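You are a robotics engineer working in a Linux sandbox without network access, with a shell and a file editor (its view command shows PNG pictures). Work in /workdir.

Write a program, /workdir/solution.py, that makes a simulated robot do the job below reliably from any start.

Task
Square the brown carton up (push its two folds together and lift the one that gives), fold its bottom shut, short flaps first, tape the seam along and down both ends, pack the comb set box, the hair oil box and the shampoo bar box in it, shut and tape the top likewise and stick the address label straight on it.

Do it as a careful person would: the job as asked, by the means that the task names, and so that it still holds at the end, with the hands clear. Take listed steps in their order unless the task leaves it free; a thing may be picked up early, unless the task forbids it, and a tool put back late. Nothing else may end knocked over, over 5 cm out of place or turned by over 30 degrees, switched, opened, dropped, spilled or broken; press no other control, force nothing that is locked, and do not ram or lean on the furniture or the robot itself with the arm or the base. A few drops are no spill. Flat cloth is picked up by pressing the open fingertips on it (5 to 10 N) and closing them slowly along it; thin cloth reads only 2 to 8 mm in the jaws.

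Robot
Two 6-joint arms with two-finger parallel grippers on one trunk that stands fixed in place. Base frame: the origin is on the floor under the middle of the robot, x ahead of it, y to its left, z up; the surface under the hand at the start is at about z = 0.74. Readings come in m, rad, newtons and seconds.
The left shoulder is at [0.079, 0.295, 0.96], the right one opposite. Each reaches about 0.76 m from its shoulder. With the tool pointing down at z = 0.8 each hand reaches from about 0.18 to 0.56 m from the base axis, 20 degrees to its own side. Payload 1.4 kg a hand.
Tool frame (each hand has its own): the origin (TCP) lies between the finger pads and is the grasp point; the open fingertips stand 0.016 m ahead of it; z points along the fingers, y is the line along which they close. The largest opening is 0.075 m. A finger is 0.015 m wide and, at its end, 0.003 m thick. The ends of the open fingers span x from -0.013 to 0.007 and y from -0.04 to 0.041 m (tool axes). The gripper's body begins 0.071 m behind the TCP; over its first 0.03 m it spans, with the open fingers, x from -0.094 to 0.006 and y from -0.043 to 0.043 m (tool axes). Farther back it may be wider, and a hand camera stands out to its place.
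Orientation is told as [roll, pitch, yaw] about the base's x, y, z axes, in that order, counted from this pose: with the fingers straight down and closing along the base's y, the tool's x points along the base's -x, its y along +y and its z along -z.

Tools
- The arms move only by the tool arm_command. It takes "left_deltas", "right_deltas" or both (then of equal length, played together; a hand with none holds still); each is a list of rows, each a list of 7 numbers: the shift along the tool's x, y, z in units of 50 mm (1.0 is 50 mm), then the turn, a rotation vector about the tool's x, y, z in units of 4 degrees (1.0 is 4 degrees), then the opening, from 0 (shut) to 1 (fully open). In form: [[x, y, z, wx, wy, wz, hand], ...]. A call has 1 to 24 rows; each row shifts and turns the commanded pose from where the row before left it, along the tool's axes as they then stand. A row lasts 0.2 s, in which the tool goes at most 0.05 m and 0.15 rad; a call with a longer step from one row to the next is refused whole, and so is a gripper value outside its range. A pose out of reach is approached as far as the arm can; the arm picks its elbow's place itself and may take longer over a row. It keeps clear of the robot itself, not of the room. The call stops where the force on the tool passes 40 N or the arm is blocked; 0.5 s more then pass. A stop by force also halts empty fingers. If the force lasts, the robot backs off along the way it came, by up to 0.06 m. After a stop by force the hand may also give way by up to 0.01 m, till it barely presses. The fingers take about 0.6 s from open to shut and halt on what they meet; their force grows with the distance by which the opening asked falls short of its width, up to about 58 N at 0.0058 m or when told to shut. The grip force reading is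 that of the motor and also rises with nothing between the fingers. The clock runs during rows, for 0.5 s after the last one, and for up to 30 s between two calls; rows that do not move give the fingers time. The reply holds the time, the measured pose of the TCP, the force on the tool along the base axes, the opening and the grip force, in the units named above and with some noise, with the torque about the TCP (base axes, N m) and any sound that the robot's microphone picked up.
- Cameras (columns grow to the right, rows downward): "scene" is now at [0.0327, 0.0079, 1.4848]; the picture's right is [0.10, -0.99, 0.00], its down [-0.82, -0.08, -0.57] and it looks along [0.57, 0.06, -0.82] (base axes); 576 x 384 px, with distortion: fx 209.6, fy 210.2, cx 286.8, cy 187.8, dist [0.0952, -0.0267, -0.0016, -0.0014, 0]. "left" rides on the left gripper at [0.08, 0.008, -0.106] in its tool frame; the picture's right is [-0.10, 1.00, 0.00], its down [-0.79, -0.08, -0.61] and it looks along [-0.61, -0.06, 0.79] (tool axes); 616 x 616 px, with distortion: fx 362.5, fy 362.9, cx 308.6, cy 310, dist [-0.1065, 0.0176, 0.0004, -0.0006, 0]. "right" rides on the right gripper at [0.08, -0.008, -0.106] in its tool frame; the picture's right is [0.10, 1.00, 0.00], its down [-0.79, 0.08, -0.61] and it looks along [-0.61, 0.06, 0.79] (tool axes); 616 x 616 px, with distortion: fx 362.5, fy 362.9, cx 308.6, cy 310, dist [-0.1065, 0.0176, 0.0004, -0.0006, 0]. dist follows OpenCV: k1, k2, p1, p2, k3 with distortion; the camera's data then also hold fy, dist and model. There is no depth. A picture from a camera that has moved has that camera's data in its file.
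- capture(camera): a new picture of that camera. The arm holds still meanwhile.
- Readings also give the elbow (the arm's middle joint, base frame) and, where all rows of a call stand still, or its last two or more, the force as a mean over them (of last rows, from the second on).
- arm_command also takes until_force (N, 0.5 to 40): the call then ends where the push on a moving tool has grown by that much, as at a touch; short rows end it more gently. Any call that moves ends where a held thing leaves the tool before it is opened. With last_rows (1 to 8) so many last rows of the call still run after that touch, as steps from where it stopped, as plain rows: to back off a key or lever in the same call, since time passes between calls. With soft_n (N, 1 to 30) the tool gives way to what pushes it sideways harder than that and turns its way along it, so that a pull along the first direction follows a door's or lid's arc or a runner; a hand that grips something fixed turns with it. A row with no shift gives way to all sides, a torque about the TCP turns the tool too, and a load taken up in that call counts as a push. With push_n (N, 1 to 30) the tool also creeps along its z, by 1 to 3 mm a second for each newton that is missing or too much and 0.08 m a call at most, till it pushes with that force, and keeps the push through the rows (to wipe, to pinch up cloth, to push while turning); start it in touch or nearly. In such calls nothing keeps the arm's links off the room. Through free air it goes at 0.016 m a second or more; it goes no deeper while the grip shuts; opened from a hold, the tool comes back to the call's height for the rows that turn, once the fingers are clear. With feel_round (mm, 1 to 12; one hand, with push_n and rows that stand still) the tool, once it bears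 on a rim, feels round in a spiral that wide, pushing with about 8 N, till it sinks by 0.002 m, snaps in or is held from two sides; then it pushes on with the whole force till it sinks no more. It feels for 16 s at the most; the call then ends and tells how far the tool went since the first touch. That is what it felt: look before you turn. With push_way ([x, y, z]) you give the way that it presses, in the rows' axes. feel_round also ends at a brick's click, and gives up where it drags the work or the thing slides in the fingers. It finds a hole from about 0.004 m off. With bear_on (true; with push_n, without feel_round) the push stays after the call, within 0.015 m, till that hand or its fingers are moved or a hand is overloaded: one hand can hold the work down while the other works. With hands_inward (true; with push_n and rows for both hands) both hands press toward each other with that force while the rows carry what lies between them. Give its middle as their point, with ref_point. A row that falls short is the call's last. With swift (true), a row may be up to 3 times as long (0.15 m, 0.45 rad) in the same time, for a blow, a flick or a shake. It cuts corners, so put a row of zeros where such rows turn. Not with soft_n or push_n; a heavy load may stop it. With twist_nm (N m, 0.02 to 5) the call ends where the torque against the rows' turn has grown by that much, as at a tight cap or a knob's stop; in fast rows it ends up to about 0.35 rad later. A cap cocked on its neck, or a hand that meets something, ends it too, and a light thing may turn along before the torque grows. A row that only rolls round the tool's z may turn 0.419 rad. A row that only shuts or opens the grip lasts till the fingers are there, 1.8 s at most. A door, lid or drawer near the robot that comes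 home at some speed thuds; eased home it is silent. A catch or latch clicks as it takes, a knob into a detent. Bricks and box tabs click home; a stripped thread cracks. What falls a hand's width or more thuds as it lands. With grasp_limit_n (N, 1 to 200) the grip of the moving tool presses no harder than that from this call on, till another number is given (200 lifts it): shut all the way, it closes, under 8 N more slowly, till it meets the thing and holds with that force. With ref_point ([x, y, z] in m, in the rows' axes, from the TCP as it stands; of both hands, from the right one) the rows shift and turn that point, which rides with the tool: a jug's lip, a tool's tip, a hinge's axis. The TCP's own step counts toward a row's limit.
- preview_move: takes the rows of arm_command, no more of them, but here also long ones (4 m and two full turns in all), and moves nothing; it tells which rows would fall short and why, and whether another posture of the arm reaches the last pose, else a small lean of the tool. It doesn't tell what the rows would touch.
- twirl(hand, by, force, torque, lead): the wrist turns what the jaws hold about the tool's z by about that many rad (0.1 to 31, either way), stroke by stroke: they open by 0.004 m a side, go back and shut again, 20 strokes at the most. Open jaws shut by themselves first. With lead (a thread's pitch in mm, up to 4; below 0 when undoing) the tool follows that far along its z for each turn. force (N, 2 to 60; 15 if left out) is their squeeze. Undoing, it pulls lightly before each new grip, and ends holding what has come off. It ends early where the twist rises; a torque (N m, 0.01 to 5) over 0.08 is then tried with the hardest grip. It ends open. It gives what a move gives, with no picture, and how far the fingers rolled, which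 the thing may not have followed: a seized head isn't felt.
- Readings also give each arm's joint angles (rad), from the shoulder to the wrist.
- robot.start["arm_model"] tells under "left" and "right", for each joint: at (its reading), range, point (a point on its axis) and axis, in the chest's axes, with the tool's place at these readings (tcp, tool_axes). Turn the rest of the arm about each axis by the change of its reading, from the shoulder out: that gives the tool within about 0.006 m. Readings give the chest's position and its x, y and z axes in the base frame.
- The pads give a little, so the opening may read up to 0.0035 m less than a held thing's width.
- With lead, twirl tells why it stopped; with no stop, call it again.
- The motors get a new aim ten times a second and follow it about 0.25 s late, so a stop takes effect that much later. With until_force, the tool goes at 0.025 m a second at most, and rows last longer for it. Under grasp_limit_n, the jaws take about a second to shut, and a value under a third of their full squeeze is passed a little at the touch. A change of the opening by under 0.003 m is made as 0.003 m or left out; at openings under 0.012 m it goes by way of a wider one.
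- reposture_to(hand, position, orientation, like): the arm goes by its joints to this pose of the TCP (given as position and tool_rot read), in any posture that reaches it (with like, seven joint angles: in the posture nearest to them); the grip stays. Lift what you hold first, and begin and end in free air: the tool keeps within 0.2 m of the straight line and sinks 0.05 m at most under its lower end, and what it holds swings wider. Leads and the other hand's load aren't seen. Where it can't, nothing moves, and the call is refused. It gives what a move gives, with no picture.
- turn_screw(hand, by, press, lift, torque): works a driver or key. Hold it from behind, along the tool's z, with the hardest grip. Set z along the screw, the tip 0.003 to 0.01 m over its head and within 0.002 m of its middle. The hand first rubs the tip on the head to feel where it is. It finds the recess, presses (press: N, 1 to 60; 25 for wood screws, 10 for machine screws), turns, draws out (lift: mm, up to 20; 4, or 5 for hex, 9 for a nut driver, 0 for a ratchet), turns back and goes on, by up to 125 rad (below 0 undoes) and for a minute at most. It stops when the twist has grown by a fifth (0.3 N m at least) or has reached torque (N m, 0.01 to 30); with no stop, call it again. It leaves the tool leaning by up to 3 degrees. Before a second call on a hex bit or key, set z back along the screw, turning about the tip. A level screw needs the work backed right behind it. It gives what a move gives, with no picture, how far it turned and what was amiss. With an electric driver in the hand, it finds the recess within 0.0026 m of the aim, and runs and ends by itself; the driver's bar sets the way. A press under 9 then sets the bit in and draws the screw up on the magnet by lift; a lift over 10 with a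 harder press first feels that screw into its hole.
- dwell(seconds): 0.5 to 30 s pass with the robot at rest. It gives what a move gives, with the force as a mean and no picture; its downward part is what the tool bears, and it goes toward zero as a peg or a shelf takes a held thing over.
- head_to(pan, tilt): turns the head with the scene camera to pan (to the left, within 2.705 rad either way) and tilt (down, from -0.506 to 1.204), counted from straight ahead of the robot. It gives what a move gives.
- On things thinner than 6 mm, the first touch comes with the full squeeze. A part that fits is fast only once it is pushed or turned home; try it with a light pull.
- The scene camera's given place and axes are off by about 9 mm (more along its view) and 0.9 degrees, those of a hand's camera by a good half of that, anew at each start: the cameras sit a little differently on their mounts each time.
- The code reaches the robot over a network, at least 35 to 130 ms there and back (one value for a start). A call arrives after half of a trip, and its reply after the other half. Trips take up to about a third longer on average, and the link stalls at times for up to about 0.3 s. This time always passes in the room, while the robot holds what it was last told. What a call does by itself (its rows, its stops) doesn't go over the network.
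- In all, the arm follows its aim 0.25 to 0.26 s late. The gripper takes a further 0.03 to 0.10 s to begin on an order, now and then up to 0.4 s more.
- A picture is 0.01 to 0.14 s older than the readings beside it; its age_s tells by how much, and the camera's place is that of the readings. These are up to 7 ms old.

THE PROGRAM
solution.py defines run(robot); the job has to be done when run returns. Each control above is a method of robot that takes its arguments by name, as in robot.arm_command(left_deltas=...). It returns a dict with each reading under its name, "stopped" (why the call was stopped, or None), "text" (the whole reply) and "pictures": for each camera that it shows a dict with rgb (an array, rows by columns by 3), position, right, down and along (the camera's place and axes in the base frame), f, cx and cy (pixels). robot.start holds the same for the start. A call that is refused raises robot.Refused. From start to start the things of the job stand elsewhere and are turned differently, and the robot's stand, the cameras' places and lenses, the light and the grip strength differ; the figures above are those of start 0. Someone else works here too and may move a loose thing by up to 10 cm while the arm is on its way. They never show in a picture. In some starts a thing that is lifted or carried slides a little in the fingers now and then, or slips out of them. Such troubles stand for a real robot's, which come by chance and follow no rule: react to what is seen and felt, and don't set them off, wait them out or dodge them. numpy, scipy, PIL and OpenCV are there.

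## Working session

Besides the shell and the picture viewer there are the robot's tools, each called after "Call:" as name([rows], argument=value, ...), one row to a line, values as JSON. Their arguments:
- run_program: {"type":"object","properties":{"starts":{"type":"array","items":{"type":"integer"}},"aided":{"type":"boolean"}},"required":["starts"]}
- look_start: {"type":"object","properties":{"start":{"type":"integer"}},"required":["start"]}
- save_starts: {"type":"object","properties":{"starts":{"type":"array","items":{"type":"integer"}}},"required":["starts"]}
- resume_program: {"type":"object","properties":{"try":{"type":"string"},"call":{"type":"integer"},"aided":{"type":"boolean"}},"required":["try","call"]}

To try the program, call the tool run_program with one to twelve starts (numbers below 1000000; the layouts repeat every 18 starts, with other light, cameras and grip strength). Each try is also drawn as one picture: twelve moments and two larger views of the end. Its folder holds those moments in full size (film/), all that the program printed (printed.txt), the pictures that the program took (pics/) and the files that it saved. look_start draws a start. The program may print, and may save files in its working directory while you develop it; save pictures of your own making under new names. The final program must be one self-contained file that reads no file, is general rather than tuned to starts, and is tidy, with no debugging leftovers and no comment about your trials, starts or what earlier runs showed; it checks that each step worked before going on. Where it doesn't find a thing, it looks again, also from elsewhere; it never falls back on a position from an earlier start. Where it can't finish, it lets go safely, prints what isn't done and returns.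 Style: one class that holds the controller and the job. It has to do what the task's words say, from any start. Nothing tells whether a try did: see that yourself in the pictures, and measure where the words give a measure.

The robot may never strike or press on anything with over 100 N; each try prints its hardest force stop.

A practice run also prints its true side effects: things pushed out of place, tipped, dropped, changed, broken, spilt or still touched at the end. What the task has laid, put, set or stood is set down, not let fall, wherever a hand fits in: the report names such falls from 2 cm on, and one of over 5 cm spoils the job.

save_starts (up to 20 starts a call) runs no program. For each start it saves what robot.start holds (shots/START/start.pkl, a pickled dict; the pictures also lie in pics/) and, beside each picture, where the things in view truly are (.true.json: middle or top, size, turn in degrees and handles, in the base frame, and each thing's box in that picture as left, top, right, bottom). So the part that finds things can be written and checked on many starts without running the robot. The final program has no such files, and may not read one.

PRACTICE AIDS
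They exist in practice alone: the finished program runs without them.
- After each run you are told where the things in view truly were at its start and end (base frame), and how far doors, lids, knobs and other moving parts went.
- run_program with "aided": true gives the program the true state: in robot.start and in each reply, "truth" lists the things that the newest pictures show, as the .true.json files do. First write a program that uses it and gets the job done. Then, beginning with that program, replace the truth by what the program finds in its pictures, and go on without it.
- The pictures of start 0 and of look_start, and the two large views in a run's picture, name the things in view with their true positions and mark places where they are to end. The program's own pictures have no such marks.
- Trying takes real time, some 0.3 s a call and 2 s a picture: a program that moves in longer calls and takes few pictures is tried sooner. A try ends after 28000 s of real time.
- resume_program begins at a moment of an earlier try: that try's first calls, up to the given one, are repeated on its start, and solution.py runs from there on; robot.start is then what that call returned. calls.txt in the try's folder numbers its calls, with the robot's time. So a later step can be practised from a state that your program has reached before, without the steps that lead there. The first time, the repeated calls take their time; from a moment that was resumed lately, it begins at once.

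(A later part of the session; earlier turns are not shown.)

```bash
cd /workdir && cat src/35_look.py src/38_plan.py src/40_square.py src/45_flaps.py
```

```text
    # ------------------------------------------------------------------ keeping track of things

    def within_reach(self, hand, frame):
        """A pose near this one that keeps well off the joints' limits."""
        q = np.clip(self.motor_angles(hand, frame), JOINT_LOW + (0.12, 0.12, 0.5, 0.12, 0.12, 0.12), JOINT_HIGH - 0.12)
        return self.true_pose(hand, q)

    def lookout(self, hand, target, wrist):
        """A pose with the wrist at a place, from which a hand's camera sees a point."""
        rotation = tool_axes(target - wrist + 0.07 * Z, -Z - 0.5 * X) @ rot(Y, 18)
        return self.within_reach(hand, pose(wrist + rotation @ (0.044, 0, 0.1663), rotation))

    def withdraw(self, target, post=0):
        """Take the free hands away to where they look at a point."""
        for h in sorted(HANDS, key=lambda h: -self.aim[h][2, 3]):
            if not self.held[h]:
                self.travel(h, self.lookout(h, target, np.array(LOOKOUTS[post]) * (1, SIDE[h], 1)), FULL_OPENING)
            if h in self.astray and not self.rehearsing:
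                self.regain_command(h)

    def centre(self, name):
        return solids(self.parts(name))[0][:, :3, 3].mean(0)

    def spreads(self, name):
        """How far each number of a thing's state may be off."""
        if name in self.held.values():
            return np.array([0.006] * 3 + [4.0] * 3)
        if name != "carton":
            return ON_TABLE
        return np.r_[ON_TABLE, 8 if self.stance == "lying" else 2, 0, [12 * (self.stance in STANDING)] * 3]

    def rough_fit(self, name, views):
        """Shift, turn and bend a thing till it best covers its colour in the views."""
        evidence = [(2.0 * self.patches(v, v["rgb"][::2, ::2], self.colours[name]) - 1) * self.clear_of_robot(v)[::2, ::2] for v in views]
        start, spreads = self.things[name], self.spreads(name)
        free = np.flatnonzero(spreads)
        flap = free >= ANGLES["near"]

        def state(x):
            return start + spreads * (x @ np.eye(len(start))[free])

        def cost(x, _):
            frames, sizes = solids(self.parts(name, state(x)))
            corners = np.array([apply(f, CORNERS * s) for f, s in zip(frames, sizes)])
            covered = 0
            for view, colour in zip(views, evidence):
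                mask = np.zeros(colour.shape, np.uint8)
                for pixels in self.project(view, corners):
                    cv2.fillConvexPoly(mask, cv2.convexHull(np.clip(pixels * 8, -8e4, 8e4).astype(np.int32)), 1, shift=4)
                covered += colour[mask > 0].sum()
            return np.abs(x) @ np.where(flap, 10, 3) - covered

        low, high = (np.where(flap, (limit - start[free]) / spreads[free], span) for limit, span in ((-30, -5), (110, 5)))
        self.things[name] = state(minimise(cost, np.zeros(len(free)), low, high, finest=0.015)[0])

    def near_flap(self, views):
        """The near flap stands before the carton's own brown, so its angle is told by the contrast along its edges."""
        angles, parts, score = np.arange(max(-20, self.angle("near") - 56), 81, 2), self.parts("carton"), 0
        span = parts.pop(1)[1][1]
        others = solids(parts + sum(self.obstacles("carton").values(), []))
        edge = [(0, y * span, FLAP) for y in np.linspace(-0.45, 0.45, 14)] + [(0, y * span, z) for y in (-0.5, 0.5) for z in (0.045, 0.06, 0.075)]
        points, beside = (np.vstack([apply(self.hinge("near", a), edge + step * np.repeat([Y, Z], (14, 6), 0)) for a in angles])
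                          for step in (0, 0.004))
        for view in views:
            origin, pixels, radius = view["frame"][:3, 3], self.project(view, points), 2 if view["camera"] == "scene" else 4
            normals = (self.project(view, beside) - pixels)[:, ::-1] * (1, -1)
            normals /= np.linalg.norm(normals, axis=1, keepdims=True) + 1e-9
            rgb, clear = self.sample(view, pixels[:, None] + np.arange(-radius, radius + 1)[:, None] * normals[:, None])
            ranges, light = np.linalg.norm(points - origin, axis=1), np.log(rgb.sum(2) + 30)
            in_sight = clear.all(1) & (first_hit(origin, (points - origin) / ranges[:, None], *others) > ranges - 0.01)
            contrast = np.minimum(5 * np.abs(light[:, 2:] - light[:, :-2]).max(1), 1)
            score += (in_sight * (contrast - 0.4)).reshape(len(angles), -1).sum(1)
        score = score - 3 * np.minimum(np.abs(angles - self.angle("near")) / 15, 1)
        return angles[score.argmax()] if score.max() > 6 else self.angle("near")

    def locate(self, name, views):
        """Correct a thing's state from views; returns the part of its outline that was found."""
        self.rough_fit(name, views)
        if name == "carton" and self.stance in STANDING:
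            self.fit({name: self.spreads(name)}, views, (6, 4))
            self.bend(near=self.near_flap(views))
        agreement, count = self.fit({name: self.spreads(name)}, views, (6, 4, 3))[name]
        if name == "carton":
            self.bend(far=min(self.angle("far"), 90))
        return agreement * min(1, count / 25)

    def observe(self, name):
        """Look at a thing and correct its state. Where it is not as expected, it may be as last seen, or elsewhere."""
        guesses = [(self.stance, self.things[name])]
        stance, state = self.last_seen[name]
        if not np.array_equal(state, self.things[name]):
            guesses.append((stance if name == "carton" else self.stance, state))
        target, views = self.centre(name), []
        for post in range(len(LOOKOUTS)):
            self.withdraw(target, post)
            if name in self.held.values():
                return
            views += self.looks(*CAMERAS)
            found = []
            for turns, (self.stance, self.things[name]) in itertools.product(((), range(-32, 33, 4), range(36, 325 if name == "gun" else 145, 4)), guesses):
                if turns:
                    self.search(name, views, self.things[name][5] + turns)
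                found.append((self.locate(name, views) - 0.03 * bool(turns), self.stance, self.things[name]))
                if found[-1][0] > 0.65:
                    break
            agreement, self.stance, self.things[name] = max(found, key=lambda f: f[0])
            if agreement > 0.55 - 0.05 * post:
                self.last_seen[name] = self.stance, self.things[name]
                return
            self.stance, self.things[name] = guesses[0]
        raise Failed(f"the {name} is not to be found")

    def glance(self, name):
        """With the hands about to touch a thing, make sure that it still stands where it was seen."""
        if self.rehearsing:
            return
        views, before = self.looks(*CAMERAS), self.things[name]
        in_sight = sum(self.outline(v, name, 4, self.colours[name])[0] for v in views)
        agreement = self.locate(name, views)
        change = np.abs(self.things[name] - before)
        if in_sight > 25 and (agreement < 0.2 or np.hypot(*change[:2]) > 0.012 or change[5] > 8):
            raise Failed(f"the {name} has been moved")
        if name == "carton" or agreement < 0.45:
            self.things[name] = before

    # ------------------------------------------------------------------ rehearsal

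    def strain(self, what, margin, comfort):
        """Count a margin that is less than comfortable: 1 where nothing is left of it."""
        self.strains[what] = max(self.strains.get(what, 0), max(0, 1 - margin / comfort) ** 2)
        if sum(self.strains.values()) > self.tolerated:
            raise Failed("the step is too strained")

    def judge(self, rows):
        """Go through rows in thought, minding the joints' limits and the gaps around the arms."""
        for h, listed in rows.items():
            self.strain((h, "reach"), self.reach(h, [frame for _, _, frame in listed]), 0.1)
        passed = {h: [] for h in rows}
        for row in zip(*rows.values()):
            for h, (self.opening[h], self.push[h], self.aim[h]) in zip(rows, row):
                if self.push[h].any():
                    q = self.pushing(h, self.motor_angles(h, self.aim[h]))
                    self.strain((h, "reach"), min(np.min(q - JOINT_LOW), np.min(JOINT_HIGH - q)) + 0.05, 0.1)
            arms = {h: self.balls(h, self.aim[h], self.opening[h]) for h in HANDS}
            self.strain("arms", self.gap_between(*arms.values()) - self.leeway + 0.005, 0.015)
            for h in rows:
                self.strain((h, "body"), self.body_gap(h, self.aim[h], arms[h]), 0.012)
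                passed[h].append(np.column_stack(arms[h]))
        for name, boxes in self.obstacles().items():
            for h in rows:
                balls = np.array(passed[h])
                if name in self.touched:
                    balls = balls[:, -12:]
                elif name == "table":
                    balls = balls[:, np.r_[2:8, 10:22, -12:0]]
                balls = balls.reshape(-1, 4)
                self.strain((h, name), np.min(distances(balls[:, :3], *solids(boxes)) - balls[:, 3:]), 0.008)

    def sweep(self, name, *places):
        """Note that a thing passes through these places; in a rehearsal, mind what it would meet there."""
        if not self.rehearsing:
            return
        frames, sizes = solids(self.parts(name, whole=True))
        part, local, _ = edge_points(sizes, 0.03)
        local = apply(inverse(self.place(name)), placed(frames[part], local))
        points = np.vstack([apply(place, local) for place in places])
        for other, boxes in {**self.obstacles(name, "table"), "trunk": [(pose(TRUNK[0]), TRUNK[1])]}.items():
            gap = distances(points, *solids(boxes)).min()
            self.strain((name, other), min(gap, 6 * gap), 0.015)

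    def stand(self, name, place):
        """Note that a thing comes to stand at a place; in a rehearsal, mind that it has room there."""
        self.put(name, place)
        self.sweep(name, place)
        if self.rehearsing:
            self.strain((name, "table"), apply(inverse(self.table_corner), place[:3, 3])[0] - 0.06 * (name not in BOXES) - 0.01, 0.03)

    def rehearse(self, step, values, tolerated=np.inf):
        """How much a step would strain; the rehearsal is given up past what is tolerated."""
        before = {n: getattr(self, n) for n in CHANGING}
        self.__dict__.update({n: copy.copy(value) for n, value in before.items()})
        self.rehearsing, self.strains, self.tolerated = True, {}, tolerated
        with contextlib.suppress(Failed):
            step(**values)
        self.__dict__.update(before, rehearsing=False)
        return sum(self.strains.values())

    def plan(self, step, **settings):
        """The least strain of a step and the values for it; each setting is given as (preferred, lowest, highest)."""
        preferred, low, high = np.array(list(settings.values()), float).reshape(-1, 3).T

        def cost(x, best):
            fee = np.sum(((x - preferred) / (high - low)) ** 2)
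            return fee + (self.rehearse(step, dict(zip(settings, x)), best - fee) if fee < best else 0)

        values = dict(zip(settings, minimise(cost, preferred, low, high, enough=0.05)[0])) if settings else {}
        return self.rehearse(step, values), values

    def do(self, step, **settings):
        """Do a step with the values that strain least."""
        strain, values = self.plan(step, **settings)
        self.check(strain < MOST_STRAIN, "there is no room for it")
        step(**values)

    @staticmethod
    def around(x, y, yaw, span=1.0):
        """Settings for a place on the table."""
        return {name: (value, value - span * reach, value + span * reach)
                for name, value, reach in (("x", x, 0.15), ("y", y, 0.15), ("yaw", yaw, 45))}

    def station(self, step, start, **settings):
        """The least strain of a step and the carton's best place for it, sought from a place (x, y, yaw)."""
        def there(x, y, yaw, **values):
            self.sweep("carton", *[blend(self.place("carton"), on_table(x, y, yaw), t) for t in (0.5, 0.75)])
            self.stand("carton", on_table(x, y, yaw))
            step(**values)

        def slid(x, y, yaw, **values):
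            slide(x, y, yaw, **{name: values.pop("slide " + name) for name in ways})
            self.withdraw(self.centre("carton"))
            step(**values)

        slide, ways = self.sliding()
        strain, values = self.plan(there, **self.around(*start), **settings)
        if self.plan(functools.partial(slide, values["x"], values["y"], values["yaw"]), **ways)[0] > 1.5:
            strain, values = self.plan(slid, **self.around(*start), **settings, **{"slide " + n: way for n, way in ways.items()})
        return strain, (values["x"], values["y"], values["yaw"])

    def make_room(self, step, start, **settings):
        """Slide the carton to a better place if it stands badly for a step."""
        strain = self.plan(step, **settings)[0]
        least, place = self.station(step, start, **settings) if strain > 1 else (strain, None)
        for _ in range(3):
            if strain < max(1, least + 0.7) or np.all(np.abs(self.things["carton"][[0, 1, 5]] - place) < (0.006, 0.008, 3)):
                return
            self.do(self.sliding()[0], **self.around(*place, 0.04), **self.sliding()[1])
            self.observe("carton")
            strain = self.plan(step, **settings)[0]

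    def work(self, step, start, **settings):
        self.make_room(step, start, **settings)
        self.do(step, **settings)

    # ------------------------------------------------------------------ moving the carton

    def sliding(self):
        """The step that slides the carton as it now is, and that step's settings."""
        if self.stance == "lying":
            return self.slide_flat, {"along": (0, -0.09, 0.09), "tilt": (14, 10, 30), "lean": (10, -20, 35)}
        return self.slide_standing, {"left": (0, -40, 60), "right": (45, -40, 60)}

    def slide_flat(self, x, y, yaw, along, tilt, lean):
        """Push the flat carton's two folds together and, so held, slide it to another place."""
        start, goal = self.place("carton"), on_table(x, y, yaw)
        places = [blend(start, goal, t) for t in (0.25, 0.5, 0.75, 1)]

        def fold(side, frame, gap=0.0, height=0.0025, force=0.0):
            point = (along, side * (LENGTH / 2 + 0.003 + gap) - WIDTH * (side < 0), height)
            return touch(frame, point, rot(X, -side * tilt) @ down(0, lean), -side * force * Y, finger=side)

        self.touched = ("carton",)
        self.sweep("carton", *places)
        for h in HANDS:
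            self.travel(h, fold(SIDE[h], start, 0.008, 0.07)[0], FULL_OPENING)
        self.glance("carton")
        self.both(lambda s: fold(s, start, 0.008, 0.02))
        self.settle(*HANDS)
        self.both(lambda s: [fold(s, start, 0.007), fold(s, start), fold(s, start, force=5)], 0.3)
        self.stand("carton", goal)
        self.both(lambda s: [fold(s, place, 0, 0.014, 6) for place in [start] + places] + [fold(s, goal, 0, 0.006, 6)], 0.4)
        self.both(lambda s: [fold(s, goal, 0, 0.006), fold(s, goal, 0.007, 0.007), fold(s, goal, 0.008, 0.06)], 0.6)

    @staticmethod
    def end_wall(side, frame, x, z, gap, force, lean, lift=0.0):
        """Waypoint with closed fingertips at one of the carton's end walls."""
        rotation = rot(Y, -lean) @ (rot(X, -45) @ down(-12) if side > 0 else rot(X, 34) @ down(-26))
        return touch(frame, (x, side * (LENGTH / 2 + 0.0035 + gap), z), rotation, (0, -side * force, lift))

    def clamp(self, wall):
        """Close in on the carton from both ends; wall(side, gap, force) gives the waypoints."""
        self.touched = ("carton",)
        for h in HANDS:
            self.travel(h, wall(SIDE[h], 0.035, 0)[0], 0.0)
        self.glance("carton")
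        self.both(lambda s: wall(s, 0.015, 0))
        self.settle(*HANDS)
        self.both(lambda s: wall(s, 0.002, 0), 0.3)
        self.both(lambda s: wall(s, 0.002, CLAMP), 0.5)
        self.check(abs((self.miss("left") - self.miss("right")) @ self.place("carton")[:3, 1]) < 0.012, "the carton is not between the hands")

    def slide_standing(self, x, y, yaw, left, right):
        """Hold the carton between two fingertips and slide it to another place."""
        start, height = self.place("carton"), self.rim()[2, 3] - TABLE - 0.03
        goal = on_table(x, y, yaw + np.clip(yaw - yaw_of(start), -2.5, 2.5) * (self.stance == "upright"))
        places = [blend(start, goal, t) for t in (0.25, 0.5, 0.75, 1)]

        def wall(side, gap, force, frame=start, up=0.0):
            return self.end_wall(side, frame, 0, height + up, gap, force, left if side > 0 else right)

        self.sweep("carton", *places)
        self.clamp(wall)
        self.stand("carton", goal)
        self.both(lambda s: [wall(s, 0.002, CLAMP, place, 0.003) for place in places]
                  + [wall(s, 0.002, CLAMP, goal), wall(s, 0.002, 0, goal)], 0.5)
        self.both(lambda s: wall(s, 0.035, 0, goal))

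    # ------------------------------------------------------------------ squaring up

    def pin_lip(self, lip):
        """Press on the strip by which the lower layer stands out. Its height is felt against the table's."""
        def press(x):
            self.move(left=lip(x, 0.005, 8), speed=0.25)
            return apply(self.tool("left"), TIP)[2] - TABLE

        table = press(-0.144)
        for x, rise in ((-0.131, 0.0075), (-0.128, 0.009), (-0.125, 0.006), (-0.122, 0.0105)):
            height = 0.01 if self.rehearsing else table + rise
            self.move(left=[shifted(self.aim["left"], 0.008 * Z), (lip(x - 0.013, height)[0], 0 * Z)], speed=0.5)
            self.settle("left", tolerance=0.0008)
            self.move(left=lip(x, height), speed=0.25)
            if 0.0012 < press(x) - table < 0.0052 or self.rehearsing:
                return
        raise Failed("the lower layer is not under the finger")

    def open_up(self, to, along, tilt, lean, pitch, swing):
        """Pin the lower layer, push the right fold towards the left one and lift it.

        Then, with the fingers astride that fold, hold the walls well past square, so that they spring back to square.
        """
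        carton, start = self.place("carton"), self.angle("corner")

        def lip(x, z, force=0.0):
            return touch(carton, (x, -0.02, z), tool_axes(rot(Y, pitch) @ rot(Z, -swing) @ X, Y), -force * Z)

        def fold(angle, gap=0.0, up=0.0):
            point = (along, -LENGTH / 2 - gap, up) + rot(X, -angle) @ (-0.157 * Y)
            return touch(carton, point, rot(X, tilt) @ down(0, lean), finger=-1)

        def astride(angle, force=0.0, gap=0.0, up=0.0):
            over = 0.072 - 0.013 * np.tan(np.radians(angle - 90)) - gap
            point = (along, over - LENGTH / 2, 0.007 + up) + rot(X, -angle) @ (-WIDTH * Y)
            return touch(carton, point, rot(X, 10) @ down(0, min(lean, 25)), -force * Z, finger=1)

        self.touched = ("carton",)
        if start < 75:
            start *= start > 10
            self.travel("left", lip(-0.147, 0.04)[0], 0.0)
            self.travel("right", fold(start, 0.023, 0.07)[0], FULL_OPENING)
            self.glance("carton")
            self.move(lip(-0.144, 0.012), fold(start, 0.023, 0.02))
            self.settle(*HANDS)
            self.pin_lip(lip)
            self.move(right=[fold(start, 0.022, 0.004), fold(start, 0.007, 0.004)], speed=0.25)
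            self.move(right=[fold(a) for a in (5, 12, 25, 45, 60, 75, 90, 100) if a > start], speed=0.4)
            self.bend(corner=100)
            self.move(right=[astride(100), astride(100, 4)], speed=0.4)
            self.move(left=[lip(-0.14, 0.018), lip(-0.15, 0.04)])
        else:
            self.travel("right", astride(start, 0, 0.012, 0.05)[0], FULL_OPENING)
            self.glance("carton")
            self.move(right=[astride(start, 0, 0.012, 0.003), astride(start), astride(start, 4)], speed=0.4)
        self.move(right=[astride(a, f) for a, f in zip(np.linspace(self.angle("corner"), to, 5)[1:], (4, 3, 2, 1))], speed=0.4)
        self.bend(corner=to)
        self.sweep("carton", carton)
        self.wait(15)
        self.bend(corner=SPRING * to)
        self.move(right=[astride(a, 0, 0, 0.002) for a in np.linspace(to, 100, 4)] + [astride(85, 0, 0, 0.01), astride(85, 0, 0.01, 0.05)], speed=0.4)

    # ------------------------------------------------------------------ turning the carton

    def stand_up(self, x, y, yaw, swing):
        """Take the lying carton by its uppermost bottom flap and stand it on its top flaps."""
        start, goal = self.place("carton") @ pose(0.135 * X), on_table(x, y, yaw) @ pose(-0.0865 * X)
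        stages = [(start, 16, 0), (blend(start, goal, 0.2), 25, 0.02), (goal, 50, 0.02), (goal, 70, 0.015)]

        def flap(foot, turn, slope, back=0.0, up=0.0):
            hinge = foot @ pose(rot(Y, turn) @ (-0.185, 0, 0.1715) + up * Z, rot(Y, slope))
            return hinge @ pose(-(0.062 + back) * X, rot(Y, -90) @ down(90) @ rot(Y, -swing))

        self.touched = ("carton",)
        self.sweep("carton", *[foot @ pose(up * Z, rot(Y, turn)) @ pose(-0.135 * X) for foot, turn, up in stages])
        self.travel("right", flap(start, 0, 16, 0.05), FULL_OPENING)
        self.glance("carton")
        self.settle("right")
        self.move(right=flap(start, 0, 16), speed=0.5)
        self.settle("right")
        self.grip("right", 0.0, 30)
        self.stance = "upside down"
        self.stand("carton", on_table(x, y, yaw))
        self.move(right=[flap(foot, turn, turn, up=up) for foot, turn, up in stages], speed=0.6)
        self.move(right=[(flap(goal, 70, 70), -2 * Z), flap(goal, 80, 72), flap(goal, 90, 74), 0 * Z], speed=0.4)
        self.grip("right", 0.05)
        self.move(right=[flap(goal, 90, 68, 0.015), flap(goal, 90, 55, 0.02, 0.05), flap(goal, 90, 50, 0.02, 0.08)])

    def roll_over(self, x, y, yaw):
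        """Hold the carton between two fingertips, near its closed end, and roll it away by a quarter turn.

        The stages give its turn from upside down, where the edge that it rests on is and how hard the hands bear down.
        """
        length, goal, first = HEIGHT + FLAP + 0.001, on_table(x, y, yaw), self.stance == "upside down"
        halfway = pose((0.01 - length / 2) * X)
        stages = [(0, .0865, 0), (10, .05, 0), (20, .01, 0), (32, -.03, 0), (42, -.03, 1), (52, -.03, 1), (62, -.03, 1),
                  (72, -.03, 0), (81, -.03, 0), (90, -.03, 0), (90.1, .01, 0)] if first else \
                 [(90.1, .01, 0), (91, .01, 3), (100, .01, 3), (110, .01, 3), (120, .01, 2.5), (130, .01, 2), (140, 0, 0),
                  (150, -.02, 0), (165, -.05, 0), (180, -.0865, 0)]
        rolled = [pose(pivot * X, rot(Y, turn)) @ pose((-0.0865, 0, -length * (turn > 90))) for turn, pivot, _ in stages]
        start = self.place("carton") @ (np.eye(4) if first else inverse(halfway))

        def wall(side, gap, force, frame=start, stage=0, up=0.0):
            (turn, _, press), (out, _, height) = stages[stage], apply(rolled[stage], (-0.066, 0, 0.164))
            return self.end_wall(side, frame, out, height + up, gap, force, (side < 0) * np.interp(turn, (90, 180), (50, 15)), -press)

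        turning, own = [blend(start, goal, t) for t in (0.25, 0.5, 0.75, 1)], inverse(start @ rolled[0]) @ self.place("carton")
        self.sweep("carton", *[frame @ rolled[0] @ own for frame in turning], *[goal @ frame @ own for frame in rolled[1::2]])
        self.clamp(wall)
        self.stance = "on its side" if first else "upright"
        self.bend(corner=90, near=0, left=0, far=0, right=0)
        self.stand("carton", goal @ halfway if first else goal)
        self.both(lambda s: [wall(s, 0.002, CLAMP, place, 0, 0.004 * first) for place in turning], 0.5)
        self.both(lambda s: [wall(s, 0.002, CLAMP, goal, i) for i in range(1, len(stages))] + [wall(s, 0.002, 0, goal, -1)], 0.5)
        self.both(lambda s: wall(s, 0.03, 0, goal, -1, 0.01))

    # ------------------------------------------------------------------ folding the flaps

    def hinge(self, name, angle):
        """Frame on a flap's crease: z runs along the flap as it stands at an angle, x towards its inner side."""
        frame, size = self.parts("carton")[(ANGLES[name] - ANGLES["near"]) * (2 if self.stance == "upright" else 3)]
        return frame @ pose(size[2] / 2 * Z, rot(Y, angle))

    def on_flap(self, name, angle, rotation, force, along, radius, off):
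        """Waypoint with closed fingertips on the outside of a flap; the rotation is in the carton's axes."""
        hinge = self.hinge(name, angle)
        return tip_at(apply(hinge, (-off, along, radius)), self.place("carton")[:3, :3] @ rotation), force * hinge[:3, 0]

    def bend_flap(self, name, to, along, tilt):
        """Pinch a flap and bend it in, bearing down so that the carton stays put. A new crease is stiff."""
        hand, side, start = "right" if name in HANDS else "left", 1 if name in ("near", "right") else -1, self.angle(name)

        def pinch(angle, back=0.0):
            return self.hinge(name, angle) @ pose((0, side * along, 0.063), rot(X, -side * tilt) @ down(-90 * side)) @ pose(-back * Z)

        self.touched = ("carton",)
        self.travel(hand, pinch(start, 0.05), 0.05)
        self.glance("carton")
        self.settle(hand)
        self.move(**{hand: pinch(start)}, speed=0.6)
        self.settle(hand)
        self.move(**{hand: 0.015})
        self.grip(hand, 0.0, 30)
        self.check(0.001 < self.width(hand) < 0.007, f"the {name} flap is not between the fingers")
        angles = np.linspace(start, to, 7)
        self.follow(hand, [[-5 * Z]] + [[pinch(a) for a in angles[i:i + 2]] for i in (1, 3, 5)], 0.025, f"the {name} flap jams", 0.6)
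        self.wait(5 if to > 60 else 1)
        self.bend(**{name: 0.56 * to})
        self.move(**{hand: [pinch(0.75 * to), (pinch(0.57 * to), 0 * Z)]})
        self.grip(hand, 0.03)
        self.move(**{hand: pinch(0.57 * to, 0.06)})

    def shut_near(self, tilt):
        """Push both short flaps deep into the carton, so that they spring back to level, and bend the near flap in.

        Where packed things stop the right short flap, the right hand holds it down till the near flap lies on it.
        """
        packed = self.stance == "upright"
        deepest = {1: 156, -1: 118 if packed else 156}

        def flap(side, angle, force=0.0, x=0.0, radius=0.065, off=0.005):
            rotation = rot(Y, -np.interp(angle, (0, 90), (22, 12))) @ down(-90 * side, np.interp(angle, (90, 156), (35, 16)))
            return self.on_flap(HANDS[side < 0], angle, rotation, force, side * x, radius, off)

        def leave(side):
            return [flap(side, a) for a in (135, 120, 105, 90, 70, 50)] + [flap(side, 10, 0, 0, 0.1, 0.03)]

        self.touched = ("carton",)
        for h in HANDS:
            self.travel(h, flap(SIDE[h], 10, 0, 0, 0.1, 0.03)[0], 0.0)
        self.glance("carton")
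        self.both(lambda s: flap(s, 10, off=0.01))
        self.settle(*HANDS)
        self.both(lambda s: [flap(s, min(a, deepest[s]), min(a / 30, 4)) for a in np.linspace(30, 156, 10)], 0.6)
        self.wait(8)
        self.bend(left=96, right=92 if packed else 96)
        self.move(leave(1), [flap(-1, 105, 2), flap(-1, 98, 2, 0.03)] if packed else leave(-1))
        self.bend_flap("near", 80, 0.106, tilt)
        if packed:
            self.move(right=[(shifted(self.aim["right"], 0.01 * Z), 0 * Z), shifted(self.aim["right"], (0, -0.02, 0.1))], speed=0.6)

    def shut_far(self, tilt, lean):
        """Bend the far flap in while the right hand presses the near one flat, out of the other hand's way."""
        start = self.angle("near")

        def press(angle, force=0.0, off=0.0):
            return self.on_flap("near", angle, rot(Y, -lean) @ down(90, lean), force, -0.07, 0.055, 0.003 + off)

        self.touched = ("carton",)
        self.travel("right", shifted(press(start, off=0.015)[0], 0.04 * Z), 0.0)
        self.glance("carton")
        self.move(right=press(start, off=0.012))
        self.move(right=[press(a, f) for a, f in zip(np.linspace(start, 90, 5), (0, 2, 4, 5, 6))], speed=0.5)
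        self.bend(near=90)
        self.bend_flap("far", 80, 0.106, tilt)
        self.bend(near=50)
        self.move(right=[press(90), press(70), press(48), press(48, off=0.02), shifted(press(48, off=0.02)[0], 0.04 * Z)], speed=0.6)
```

```bash
cd /workdir && cat src/50_tape.py src/55_pack.py src/60_job.py
```

```text
    # ------------------------------------------------------------------ taking and setting down

    def hold(self, hand, name, tool=None):
        """Note that a hand holds a thing, as it lies to a tool pose; with None, that it holds nothing."""
        self.held[hand], self.load[hand], self.working_point[hand] = name, (0.0, TIP), TIP
        self.carried[hand] = np.zeros((0, 4))
        if name:
            self.grasp[hand] = grasp = inverse(self.aim[hand] if tool is None else tool) @ self.place(name)
            if name == "gun":
                balls = GUN_BALLS
                self.load[hand], self.working_point[hand] = (GUN_WEIGHT, apply(grasp, GUN_CENTRE)), apply(grasp, ROLLER)
            else:
                points = edge_points(solids(self.parts(name))[1], 0.04)[1]
                balls = np.column_stack([points, np.full(len(points), 0.001)])
            self.carried[hand] = np.column_stack([apply(grasp, balls[:, :3]), balls[:, 3]])

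    def bringing(self, hand, place):
        """The tool pose that has what the hand holds at a place."""
        return place @ inverse(self.grasp[hand])

    def lay(self, hand, x, y, yaw):
        """Set what a hand holds down on the table."""
        name = self.held[hand]
        place = on_table(x, y, yaw) @ pose(BOXES.get(name, 0 * Z)[2] / 2 * Z)
        goal = self.bringing(hand, place)
        self.touched = (name,)
        self.travel(hand, shifted(goal, 0.06 * Z))
        self.move(**{hand: shifted(goal, 0.025 * Z)}, speed=0.7)
        self.settle(hand, tolerance=0.003)
        self.move(**{hand: shifted(goal, 0.002 * Z)}, speed=0.3)
        self.hold(hand, None)
        self.stand(name, place)
        self.move(**{hand: goal}, speed=0.3)
        self.grip(hand, BOXES[name][0] + 0.012 if name in BOXES else 0.05)
        self.move(**{hand: shifted(goal, 0.08 * Z)})

    def put_back(self, hand):
        """Set what a hand holds down where it was taken."""
        self.do(functools.partial(self.lay, hand), **self.around(*self.things[self.held[hand]][[0, 1, 5]], 0.3))

    def take_gun(self, yaw, lean):
        """Grip the lying gun by its handle, with the camera towards its end (yaw 0) or its head (yaw 180)."""
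        def handle(up=0.0):
            return self.place("gun") @ pose(GRIP + up * Z, down(yaw, lean))

        self.touched = ("gun",)
        self.travel("right", handle(0.06), 0.055)
        self.glance("gun")
        self.gun_home = self.gun_home or tuple(self.things["gun"][[0, 1, 5]])
        self.move(right=handle(0.045))
        self.settle("right")
        self.move(right=handle(), speed=0.5)
        self.settle("right")
        self.move(right=0.03)
        self.grip("right", 0.0)
        self.check(0.012 < self.width("right") < 0.028, "the gun's handle is not in the fingers")
        self.hold("right", "gun")
        self.move(right=[handle(0.025), handle(0.06)], speed=0.4)

    def move_gun(self, x, y, yaw, lean):
        self.take_gun(0, lean)
        self.lay("right", x, y, yaw)

    # ------------------------------------------------------------------ taping

    def tape_seam(self, midway, slope):
        """Roll the tape up the right end, along the seam and down the left end, and cut it; the left hand holds."""
        rim, roll, hold = self.rim(), 6.5, 12.0

        def gun(y, z, slope, along=0.0, up=0.0):
            rotation = np.column_stack([-Z, -Y, -X]) @ rot(Z, 98 - slope)
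            return self.bringing("right", rim @ pose((0, y, z) - rotation @ ROLLER, rotation)), rim[:3, :3] @ (0, along, up)

        def on_seam(z, force=0.0, against=0.0):
            return touch(rim, (0, 0.075, 0.003 + z), down(-90, 27), (0, against, -force))

        def beside(z, force=0.0, against=0.0):
            return touch(rim, (0.062, 0.01, 0.002 + z), rot((-0.64, 0.77, 0), 47) @ down(-60), (0, against, -force))

        def lead(*path, speed=0.3):
            self.follow("right", path, 0.018, "the gun's roller is off its way", speed)

        self.touched = ("carton",)
        self.travel("left", on_seam(0.085)[0], FULL_OPENING)
        self.glance("carton")
        self.move(left=on_seam(0.06))
        self.settle("left")
        self.move(left=[on_seam(0.04, 3), on_seam(0.02, 7), (*on_seam(0, hold), 0.06)], speed=0.5)
        self.travel("right", gun(-0.17, 0.03, 90)[0])
        self.move(right=gun(-0.15, -0.064, 90))
        self.settle("right")
        self.move(right=gun(-0.135, -0.064, 90), speed=0.2)
        self.move(on_seam(0, hold, -0.65 * roll), gun(-0.135, -0.057, 90, roll), 0.5)
        self.move(right=gun(-0.135, -0.004, 90, roll), speed=0.2)
        landing = -0.105 + np.clip(self.miss("right") @ rim[:3, 1] - 0.01, 0, 0.012)
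        self.move(on_seam(0, hold), gun(-0.135, -0.004, 90, 0.5), 0.5)
        self.move(right=[gun(-0.134, 0.014, 88), gun(landing - 0.002, 0.018, 86)], speed=0.4)
        lead(gun(landing, 0.013, 86, 0, -roll), gun(-0.085, 0.013, 87, 1, -roll), gun(midway, 0.013, slope, 1, -roll))
        self.bend(near=90, far=90, left=92, right=92)
        self.move(left=[on_seam(0), shifted(on_seam(0.03)[0], 0.01 * rim[:3, 1]), (*beside(0.025), 0.0), beside(0.01)])
        self.move(left=beside(0), speed=0.3)
        self.move(left=beside(0, hold))
        lead(gun(0.03, 0.013, 58, 1, -roll), gun(0.112, 0.013, 44, 1, -roll))
        lead([gun(0.116, 0.013, 43), gun(0.139, 0.012, 42), gun(0.142, -0.014, 41), gun(0.135, -0.016, 41)])
        self.move(beside(0, hold, 0.55 * roll), gun(0.135, -0.019, 41, -roll, -1), 0.5)
        lead(gun(0.135, -0.057, 41, -roll, -1), speed=0.2)
        self.sounds = ""
        for slope in (56, 62, 68):
            self.move(right=gun(0.123 + max(0.012, -0.0275 * np.cos(np.radians(slope + 63))), -0.057, slope, -4), speed=0.3)
            if "snap" in self.sounds:
                break
        self.move(beside(0, hold), gun(0.141, -0.05, slope), 0.5)
        self.move(right=gun(0.155, -0.05, slope))
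        self.move(left=[beside(0), beside(0.025)])
        self.withdraw(rim[:3, 3])
        self.move(right=[gun(0.16, -0.05, slope), gun(0.16, 0.05, slope)])

    def tape_is_on(self):
        """Whether the tape, redder and less blue than the carton beside it, runs all along the seam and down both ends."""
        rim, legs = self.rim(), (-0.012, -0.022, -0.032)
        points = np.array([(0, y, z) for y in (-0.123, 0.123) for z in legs] + [(0, y, 0.002) for y in np.linspace(-0.11, 0.11, 12)])
        normals, best = np.repeat([-Y, Y, Z], (3, 3, 12), 0), np.full(len(points), -np.inf)
        views = self.looks(*CAMERAS)
        self.travel("right", self.lookout("right", apply(rim, points[0]), apply(rim, (-0.22, -0.3, 0.2))))
        for opening in (FULL_OPENING, 0.0):
            self.grip("right", opening)
            views += self.looks("right")
        for view in views:
            rgb, clear = self.sample(view, self.project(view, apply(rim, points[:, None] + np.outer((-0.012, 0.012, -0.05, 0.05), X))))
            blue, lines = self.chroma(rgb) @ (-1, 1), apply(inverse(rim), view["frame"][:3, 3]) - points
            facing = clear.all(1) & (np.sum(lines * normals, 1) > 0.2 * np.linalg.norm(lines, axis=1))
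            best[facing] = np.maximum(best, blue[:, 2:].min(1) - blue[:, :2].mean(1))[facing]
        self.tape_contrast = best
        return np.all(best[np.isfinite(best)] > 0.13)

    # ------------------------------------------------------------------ packing

    def box_frame(self, name):
        """A frame on a box's top, with y along it and x away from the robot."""
        width, _, height = BOXES[name]
        x, y, _, _, _, yaw = self.things[name]
        return on_table(x, y, wrapped(yaw, 180)) @ pose(height * Z), width

    def draw_box(self, name, by, pitch):
        """Hook the fingertips behind a box and draw it out: towards the robot or, with a pitch over 90, away from it."""
        (top, width), side = self.box_frame(name), np.sign(90 - pitch)

        def hook(x, z, pull=0.0, press=0.0):
            return touch(top, (side * (width / 2 + x), 0, z), rot(Y, pitch) @ tool_axes(X, Y), (-side * pull, 0, -press))

        self.touched = (name, "label", "feeder")
        self.travel("left", hook(-0.025, 0.025)[0], 0.0)
        self.glance(name)
        self.settle("left")
        self.move(left=[hook(0.008, 0.004), hook(0.013, -0.004), -3 * Z, hook(0.013 - by, -0.004, 2, 3), 0 * Z], speed=0.3)
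        self.move(left=hook(-by, 0.02))
        self.stand(name, shifted(self.place(name), -side * (by - 0.005) * top[:3, 0]))

    def take_box(self, name, along, lean, tilt):
        """Grip a box lightly across its width and lift it. In a tilted hand it turns till it lies flat on the pads."""
        width, depth = BOXES[name][0], DEPTH[name] - 0.0002 * tilt

        def top(up, tilt=tilt):
            return touch(self.box_frame(name)[0], (0, along, -depth), rot(Y, tilt) @ down(-90, lean))[0] @ pose(-up * rot(Y, lean) @ Z)

        self.touched = (name,)
        self.travel("left", top(0.055), width + 0.012 + 0.0002 * tilt)
        self.glance(name)
        self.follow("left", [top(0.041), top(depth + 0.012)], 0.012, "something is in the hand's way", 0.7)
        self.settle("left")
        self.follow("left", [top(depth / 2), top(0)], 0.012, "something is in the hand's way", 0.5)
        self.settle("left")
        self.move(left=width + 0.006)
        self.grip("left", 0.0, 9)
        self.check(abs(self.width("left") - width) < 0.007, f"the {name} is not in the fingers")
        self.hold("left", name, top(0, 0))
        self.move(left=shifted(top(0), 0.065 * Z), speed=0.6)

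    def stow_box(self, name):
        """Lower a box to the carton's floor and, unless it is the last, push it to a long wall."""
        carton, (width, _, height), side = self.place("carton"), BOXES[name], WALL[name]
        x, y, floor = 0.012 * side - 0.002 * (side == 0), -0.032, 0.008

        def box(up, x=x):
            lean = np.interp(up, (0.06, 0.19), (3 + 250 * x, 16))
            turn = rot(Z, 0 if self.grasp["left"][0, 1] > 0 else 180)
            return self.bringing("left", carton @ pose((x, y, floor + up), rot(Y, -lean)) @ pose(height / 2 * Z, turn))

        def tips(x, z):
            return touch(carton, (x, y, floor + z), rot(Y, -5 - 250 * x) @ down(-90, 16))

        self.touched = ("carton", name)
        self.travel("left", box(0.21))
        self.settle("left")
        self.move(left=[box(0.16), box(0.11), box(0.06), box(0.04)], speed=0.7)
        self.move(left=box(0.002), speed=0.3)
        self.check(self.width("left") > width - 0.007, f"the {name} has left the fingers")
        self.grip("left", width + 0.007 + 0.005 * abs(side))
        self.hold("left", None)
        self.put(name, carton @ pose((side * (0.082 - width / 2), y, floor + height / 2)))
        self.move(left=box(0.055), speed=0.6)
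        if side:
            behind = x - side * (width / 2 + 0.014)
            self.grip("left", 0.0, 9)
            self.check(self.width("left") < 0.004, f"the {name} hangs between the fingers")
            self.follow("left", [tips(behind, height + 0.012), tips(behind, 0.012)], 0.014, f"there is no gap beside the {name}", 0.6)
            self.move(left=tips(side * (0.079 - width), 0.012), speed=0.4)
            self.move(left=[tips(side * 0.015, 0.015), tips(0, 0.07)], speed=0.7)
        self.move(left=[box(0.06, 0), box(0.13, 0), box(0.2, 0)])

    def is_packed(self, name):
        """Whether most of a box shows inside the carton, seen from above."""
        carton, (width, length, height) = self.place("carton"), BOXES[name]
        self.travel("left", self.within_reach("left", carton @ pose((0, 0.03, 0.225), down(-90, 16))), FULL_OPENING)
        view, = self.looks("left")
        rgb, clear = self.sample(view, self.project(view, apply(carton, self.grid((-0.08, 0.08), (-0.115, 0.115), 0.008 + height))))
        self.packed_share = np.sum(clear & (self.share(view, rgb, self.colours[name]) > 0.6)) * CELL ** 2 / (width * length)
        return self.packed_share > 0.4

    # ------------------------------------------------------------------ labelling

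    def take_label(self, pitch, swing):
        """Pinch the label's free end and peel it off the feeder."""
        def pinch(x, z=0.0):
            return touch(self.place("label"), (x, 0, z), rot(Z, swing) @ rot(Y, pitch) @ tool_axes(X, Y))[0]

        self.touched = ("label", "feeder")
        self.travel("left", pinch(-0.075, 0.008), 0.03)
        self.glance("label")
        self.settle("left")
        self.move(left=pinch(-0.043), speed=0.3)
        self.settle("left")
        self.move(left=0.012)
        self.grip("left", 0.0)
        self.hold("left", "label")
        self.move(left=[pinch(-0.043, 0.008), pinch(-0.04, 0.025), pinch(-0.04, 0.06), pinch(-0.06, 0.1)], speed=0.4)

    def lay_label(self):
        """Lay the label along the seam, half over the tape, and dab it on with the other hand."""
        rim = self.rim()

        def end(y, z, tip):
            return self.bringing("left", rim @ pose((0.035, y, 0.002 + z), rot(Z, -90) @ rot(Y, tip)) @ pose(0.043 * X))

        def dab(y, z=0.0, force=0.0):
            return touch(rim, (0.035, y, 0.002 + z), down(40, 20), -force * Z)

        self.touched = ("carton", "label")
        self.travel("left", end(0.035, 0.075, 0))
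        self.settle("left")
        self.move(left=[end(0.03, 0.05, 0), end(0.036, 0.03, 2), end(0.041, 0.012, 5), end(0.043, 0.004, 7)], speed=0.3)
        leaving = [end(0.05, 0.004, 7), end(0.07, 0.004, 7), end(0.1, 0.02, 7)]
        self.hold("left", None)
        self.put("label", rim @ pose((0.035, 0, 0.004), rot(Z, -90)))
        self.travel("right", dab(-0.045, 0.03)[0], 0.0)
        for y in (-0.045, -0.02):
            self.move(right=[dab(y, 0.01), dab(y), dab(y, 0, 5), dab(y, 0, 5), dab(y), dab(y, 0.01)], speed=0.5)
        self.move(right=[dab(-0.01, 0.01), dab(-0.01), dab(-0.01, 0, 5)], speed=0.5)
        self.move(left=[0.012] + leaving, speed=0.2)
        self.travel("left", self.lookout("left", rim[:3, 3], np.array(LOOKOUTS[0])), FULL_OPENING)
        self.move(right=[dab(-0.01), dab(-0.01, 0.012)], speed=0.5)
        for y in (0.02, 0.045):
            self.move(right=[dab(y, 0.012), dab(y), dab(y, 0, 5), dab(y, 0, 5), dab(y), dab(y, 0.012)], speed=0.5)
        self.move(right=dab(0.045, 0.04))

    # ------------------------------------------------------------------ the job

    def back_off(self):
        """After trouble: stop pushing, let go of what is not meant to be carried and lift the hands."""
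        with contextlib.suppress(Failed):
            self.move(*[(self.tool(h), 0 * Z) for h in HANDS])
            self.wait(1)
        for h in HANDS:
            if self.held[h] not in (None, "label") and self.width(h) < 0.008:
                self.lost = self.held[h]
                self.hold(h, None)
            with contextlib.suppress(Failed):
                if not self.held[h] and self.opening[h] < self.width(h) - 0.001:
                    self.grip(h, min(self.width(h) + 0.012, FULL_OPENING))
                if self.aim[h][2, 3] < 1.05:
                    self.move(**{h: shifted(self.aim[h] @ pose(-0.03 * Z * (not self.held[h])), (0.07 if self.held[h] else 0.02) * Z)}, speed=0.5)

    def clear_up(self):
        """Set down what the hands still hold, and look where a thing that slipped from them has got to."""
        for h in HANDS:
            if self.held[h] not in (None, "label"):
                self.withdraw(self.centre("carton"))
                self.put_back(h)
        lost, self.lost = self.lost, None
        if lost:
            self.observe(lost)

    def until(self, done, what, step, name="carton"):
        """Try a step, looking at a thing after each time, till it is done."""
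        for tried in range(TRIES + 1):
            try:
                if tried:
                    self.clear_up()
                    self.observe(name)
                if done():
                    return
                if tried < TRIES:
                    step()
            except Failed as trouble:
                print(f"Trouble in trying to {what}: {trouble}.")
                self.back_off()
        raise Failed(f"could not {what}")

    def ready_gun(self):
        """Lay the gun out of the way, turned so that the hand can grip it with the camera towards its head."""
        def turn(**values):
            self.move_gun(**values)
            if self.rehearsing:
                self.take_gun(*TAPING_GRIP)

        self.observe("gun")
        self.until(lambda: self.gun_home and self.plan(functools.partial(self.take_gun, *TAPING_GRIP))[0] < 2, "lay the gun ready",
                   lambda: self.do(turn, **self.around(*STATIONS["gun"]), lean=(5, -15, 40)), "gun")

    def square_up(self):
        settings = {"along": (-0.042, -0.09, 0.05), "tilt": (25, 10, 30), "lean": (28, 0, 40), "pitch": (48, 44, 61), "swing": (10, 0, 35)}
        held = []

        def whole(**values):
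            self.open_up(133, **values)
            self.withdraw(self.centre("carton"))
            self.stand_up(*STATIONS["upside down"], 35)

        def attempt():
            corner = self.angle("corner")
            to = np.clip(held[-1] * 90 / corner, held[-1] + 3, 146) if held and corner > 70 else 133
            if corner < 20:
                self.make_room(whole, STATIONS["squaring"], **settings)
            self.do(functools.partial(self.open_up, to), **settings)
            held.append(to)

        self.observe("carton")
        self.until(lambda: self.angle("corner") > 86, "square the carton up", attempt)

    def stand_on_top(self):
        def attempt():
            self.do(self.stand_up, **self.around(*STATIONS["upside down"], 0.5), swing=(30, 10, 60))

        self.until(lambda: self.stance == "upside down", "stand the carton on its top", attempt)

    def shut(self):
        """Fold the four upper flaps in, the short ones first."""
        start, short = STATIONS[self.stance], {"along": (0.01, 0, 0.02), "tilt": (28, 18, 34)}
        near, far = {"tilt": (76, 68, 85)}, {"tilt": (60 if self.stance == "upright" else 70, 35, 85), "lean": (15, 10, 28)}

        def whole(along, tilt, near_tilt, far_tilt, lean):
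            for step, *values in ((self.bend_flap, "left", 46, along, tilt), (self.bend_flap, "right", 46, along, tilt),
                                  (self.shut_near, near_tilt), (self.shut_far, far_tilt, lean)):
                step(*values)
                self.withdraw(self.centre("carton"))

        def crease(name):
            self.work(functools.partial(self.bend_flap, name, 46), start, **short)
            self.creased.add(name)

        self.creased = set()
        self.make_room(whole, start, **short, near_tilt=near["tilt"], far_tilt=far["tilt"], lean=far["lean"])
        for name in HANDS:
            self.until(lambda: name in self.creased, f"bend the {name} flap", functools.partial(crease, name))
        self.until(lambda: min(self.angle("left"), self.angle("right")) > 55 and self.angle("near") > 30, "fold the short flaps",
                   lambda: self.work(self.shut_near, start, **near))
        self.until(lambda: self.angle("far") > 30, "fold the far flap", lambda: self.work(self.shut_far, start, **far))

    def tape(self):
        slopes, tried = {"midway": (-0.045, -0.07, -0.03), "slope": (89, 84, 100)}, []

        def armed(**values):
            self.hold("right", "gun", self.place("gun") @ pose(GRIP, down(*TAPING_GRIP)))
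            self.tape_seam(**values)

        def attempt():
            self.make_room(armed, STATIONS["taping"], **slopes)
            self.ready_gun()
            self.take_gun(*TAPING_GRIP)
            tried.append(True)
            self.do(self.tape_seam, **slopes)

        self.until(lambda: tried and self.tape_is_on(), "tape the seam", attempt)
        self.bend(near=90, far=90)

    def turn_upright(self):
        def roll(**place):
            self.roll_over(**place)
            if self.rehearsing and self.stance != "upright":
                self.roll_over(**place)

        self.until(lambda: self.stance == "upright", "turn the carton over", lambda: self.do(roll, **self.around(*STATIONS["turning"], 0.6)))

    def pack(self, name):
        settings = {"along": (0, -0.015, 0.015), "lean": (16, 6, 24), "tilt": (0, 0, 15)}
        hooks = ({"by": (0.05, 0.035, 0.06), "pitch": (45, 35, 60)}, {"by": (0.03, 0.02, 0.045), "pitch": (128, 120, 140)})
        start, tried = STATIONS["packing"], []

        def whole(**values):
            self.take_box(name, **values)
            self.stow_box(name)

        def drawn(by, pitch, **values):
            self.draw_box(name, by, pitch)
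            self.take_box(name, **values)

        def attempt():
            tried.append(name)
            self.observe(name)
            direct = self.station(functools.partial(self.take_box, name), start, **settings)[0]
            if direct > 0.7:
                strains = [self.station(drawn, start, **hook, **settings)[0] for hook in hooks]
                if min(strains) + 0.7 < direct:
                    hook = hooks[np.argmin(strains)]
                    self.make_room(drawn, start, **hook, **settings)
                    values = self.plan(drawn, **hook, **settings)[1]
                    self.draw_box(name, values["by"], values["pitch"])
                    self.observe(name)
            self.make_room(whole, start, **settings)
            neighbour = next((n for n in BOXES if WALL[name] > 0 > WALL[n] and n in self.things), None)
            if neighbour and self.plan(whole, **settings)[0] > 3:
                return self.pack(neighbour)
            self.do(whole, **settings)

        if name in self.things:
            self.until(lambda: tried and self.is_packed(name), f"pack the {name}", attempt)
            del self.things[name]

    def return_gun(self):
        self.observe("gun")
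        self.until(lambda: np.all(np.abs(wrapped(self.things["gun"][[0, 1, 5]] - self.gun_home)) < (0.022, 0.022, 12)), "put the gun back",
                   lambda: self.do(self.move_gun, **self.around(*self.gun_home, 0.1), lean=(5, -15, 40)), "gun")

    def label(self):
        settings = {"pitch": (25, 18, 40), "swing": (0, -50, 50)}

        def whole(**values):
            self.take_label(**values)
            self.lay_label()

        def on_top():
            return self.things["label"][2] > self.rim()[2, 3] - 0.01

        self.observe("label")
        self.note_feeder()
        self.until(on_top, "stick the label on",
                   lambda: self.do(self.lay_label) if self.held["left"] else self.work(whole, STATIONS["taping"], **settings), "label")
        self.observe("carton")
        label = inverse(self.rim()) @ self.place("label")
        self.check(abs(wrapped(yaw_of(label), 90)) < 6 and np.all(np.abs(label[:2, 3]) < (0.05, 0.06)), "the label is not straight on the top")

    def stages(self):
        return [("lay the gun ready", self.ready_gun), ("square the carton up", self.square_up),
                ("stand it on its top", self.stand_on_top), ("fold its bottom shut", self.shut), ("tape its bottom", self.tape),
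                ("turn it over", self.turn_upright), *[(f"pack the {name}", functools.partial(self.pack, name)) for name in BOXES],
                ("fold its top shut", self.shut), ("tape its top", self.tape), ("put the gun back", self.return_gun),
                ("stick the label on straight", self.label)]
```

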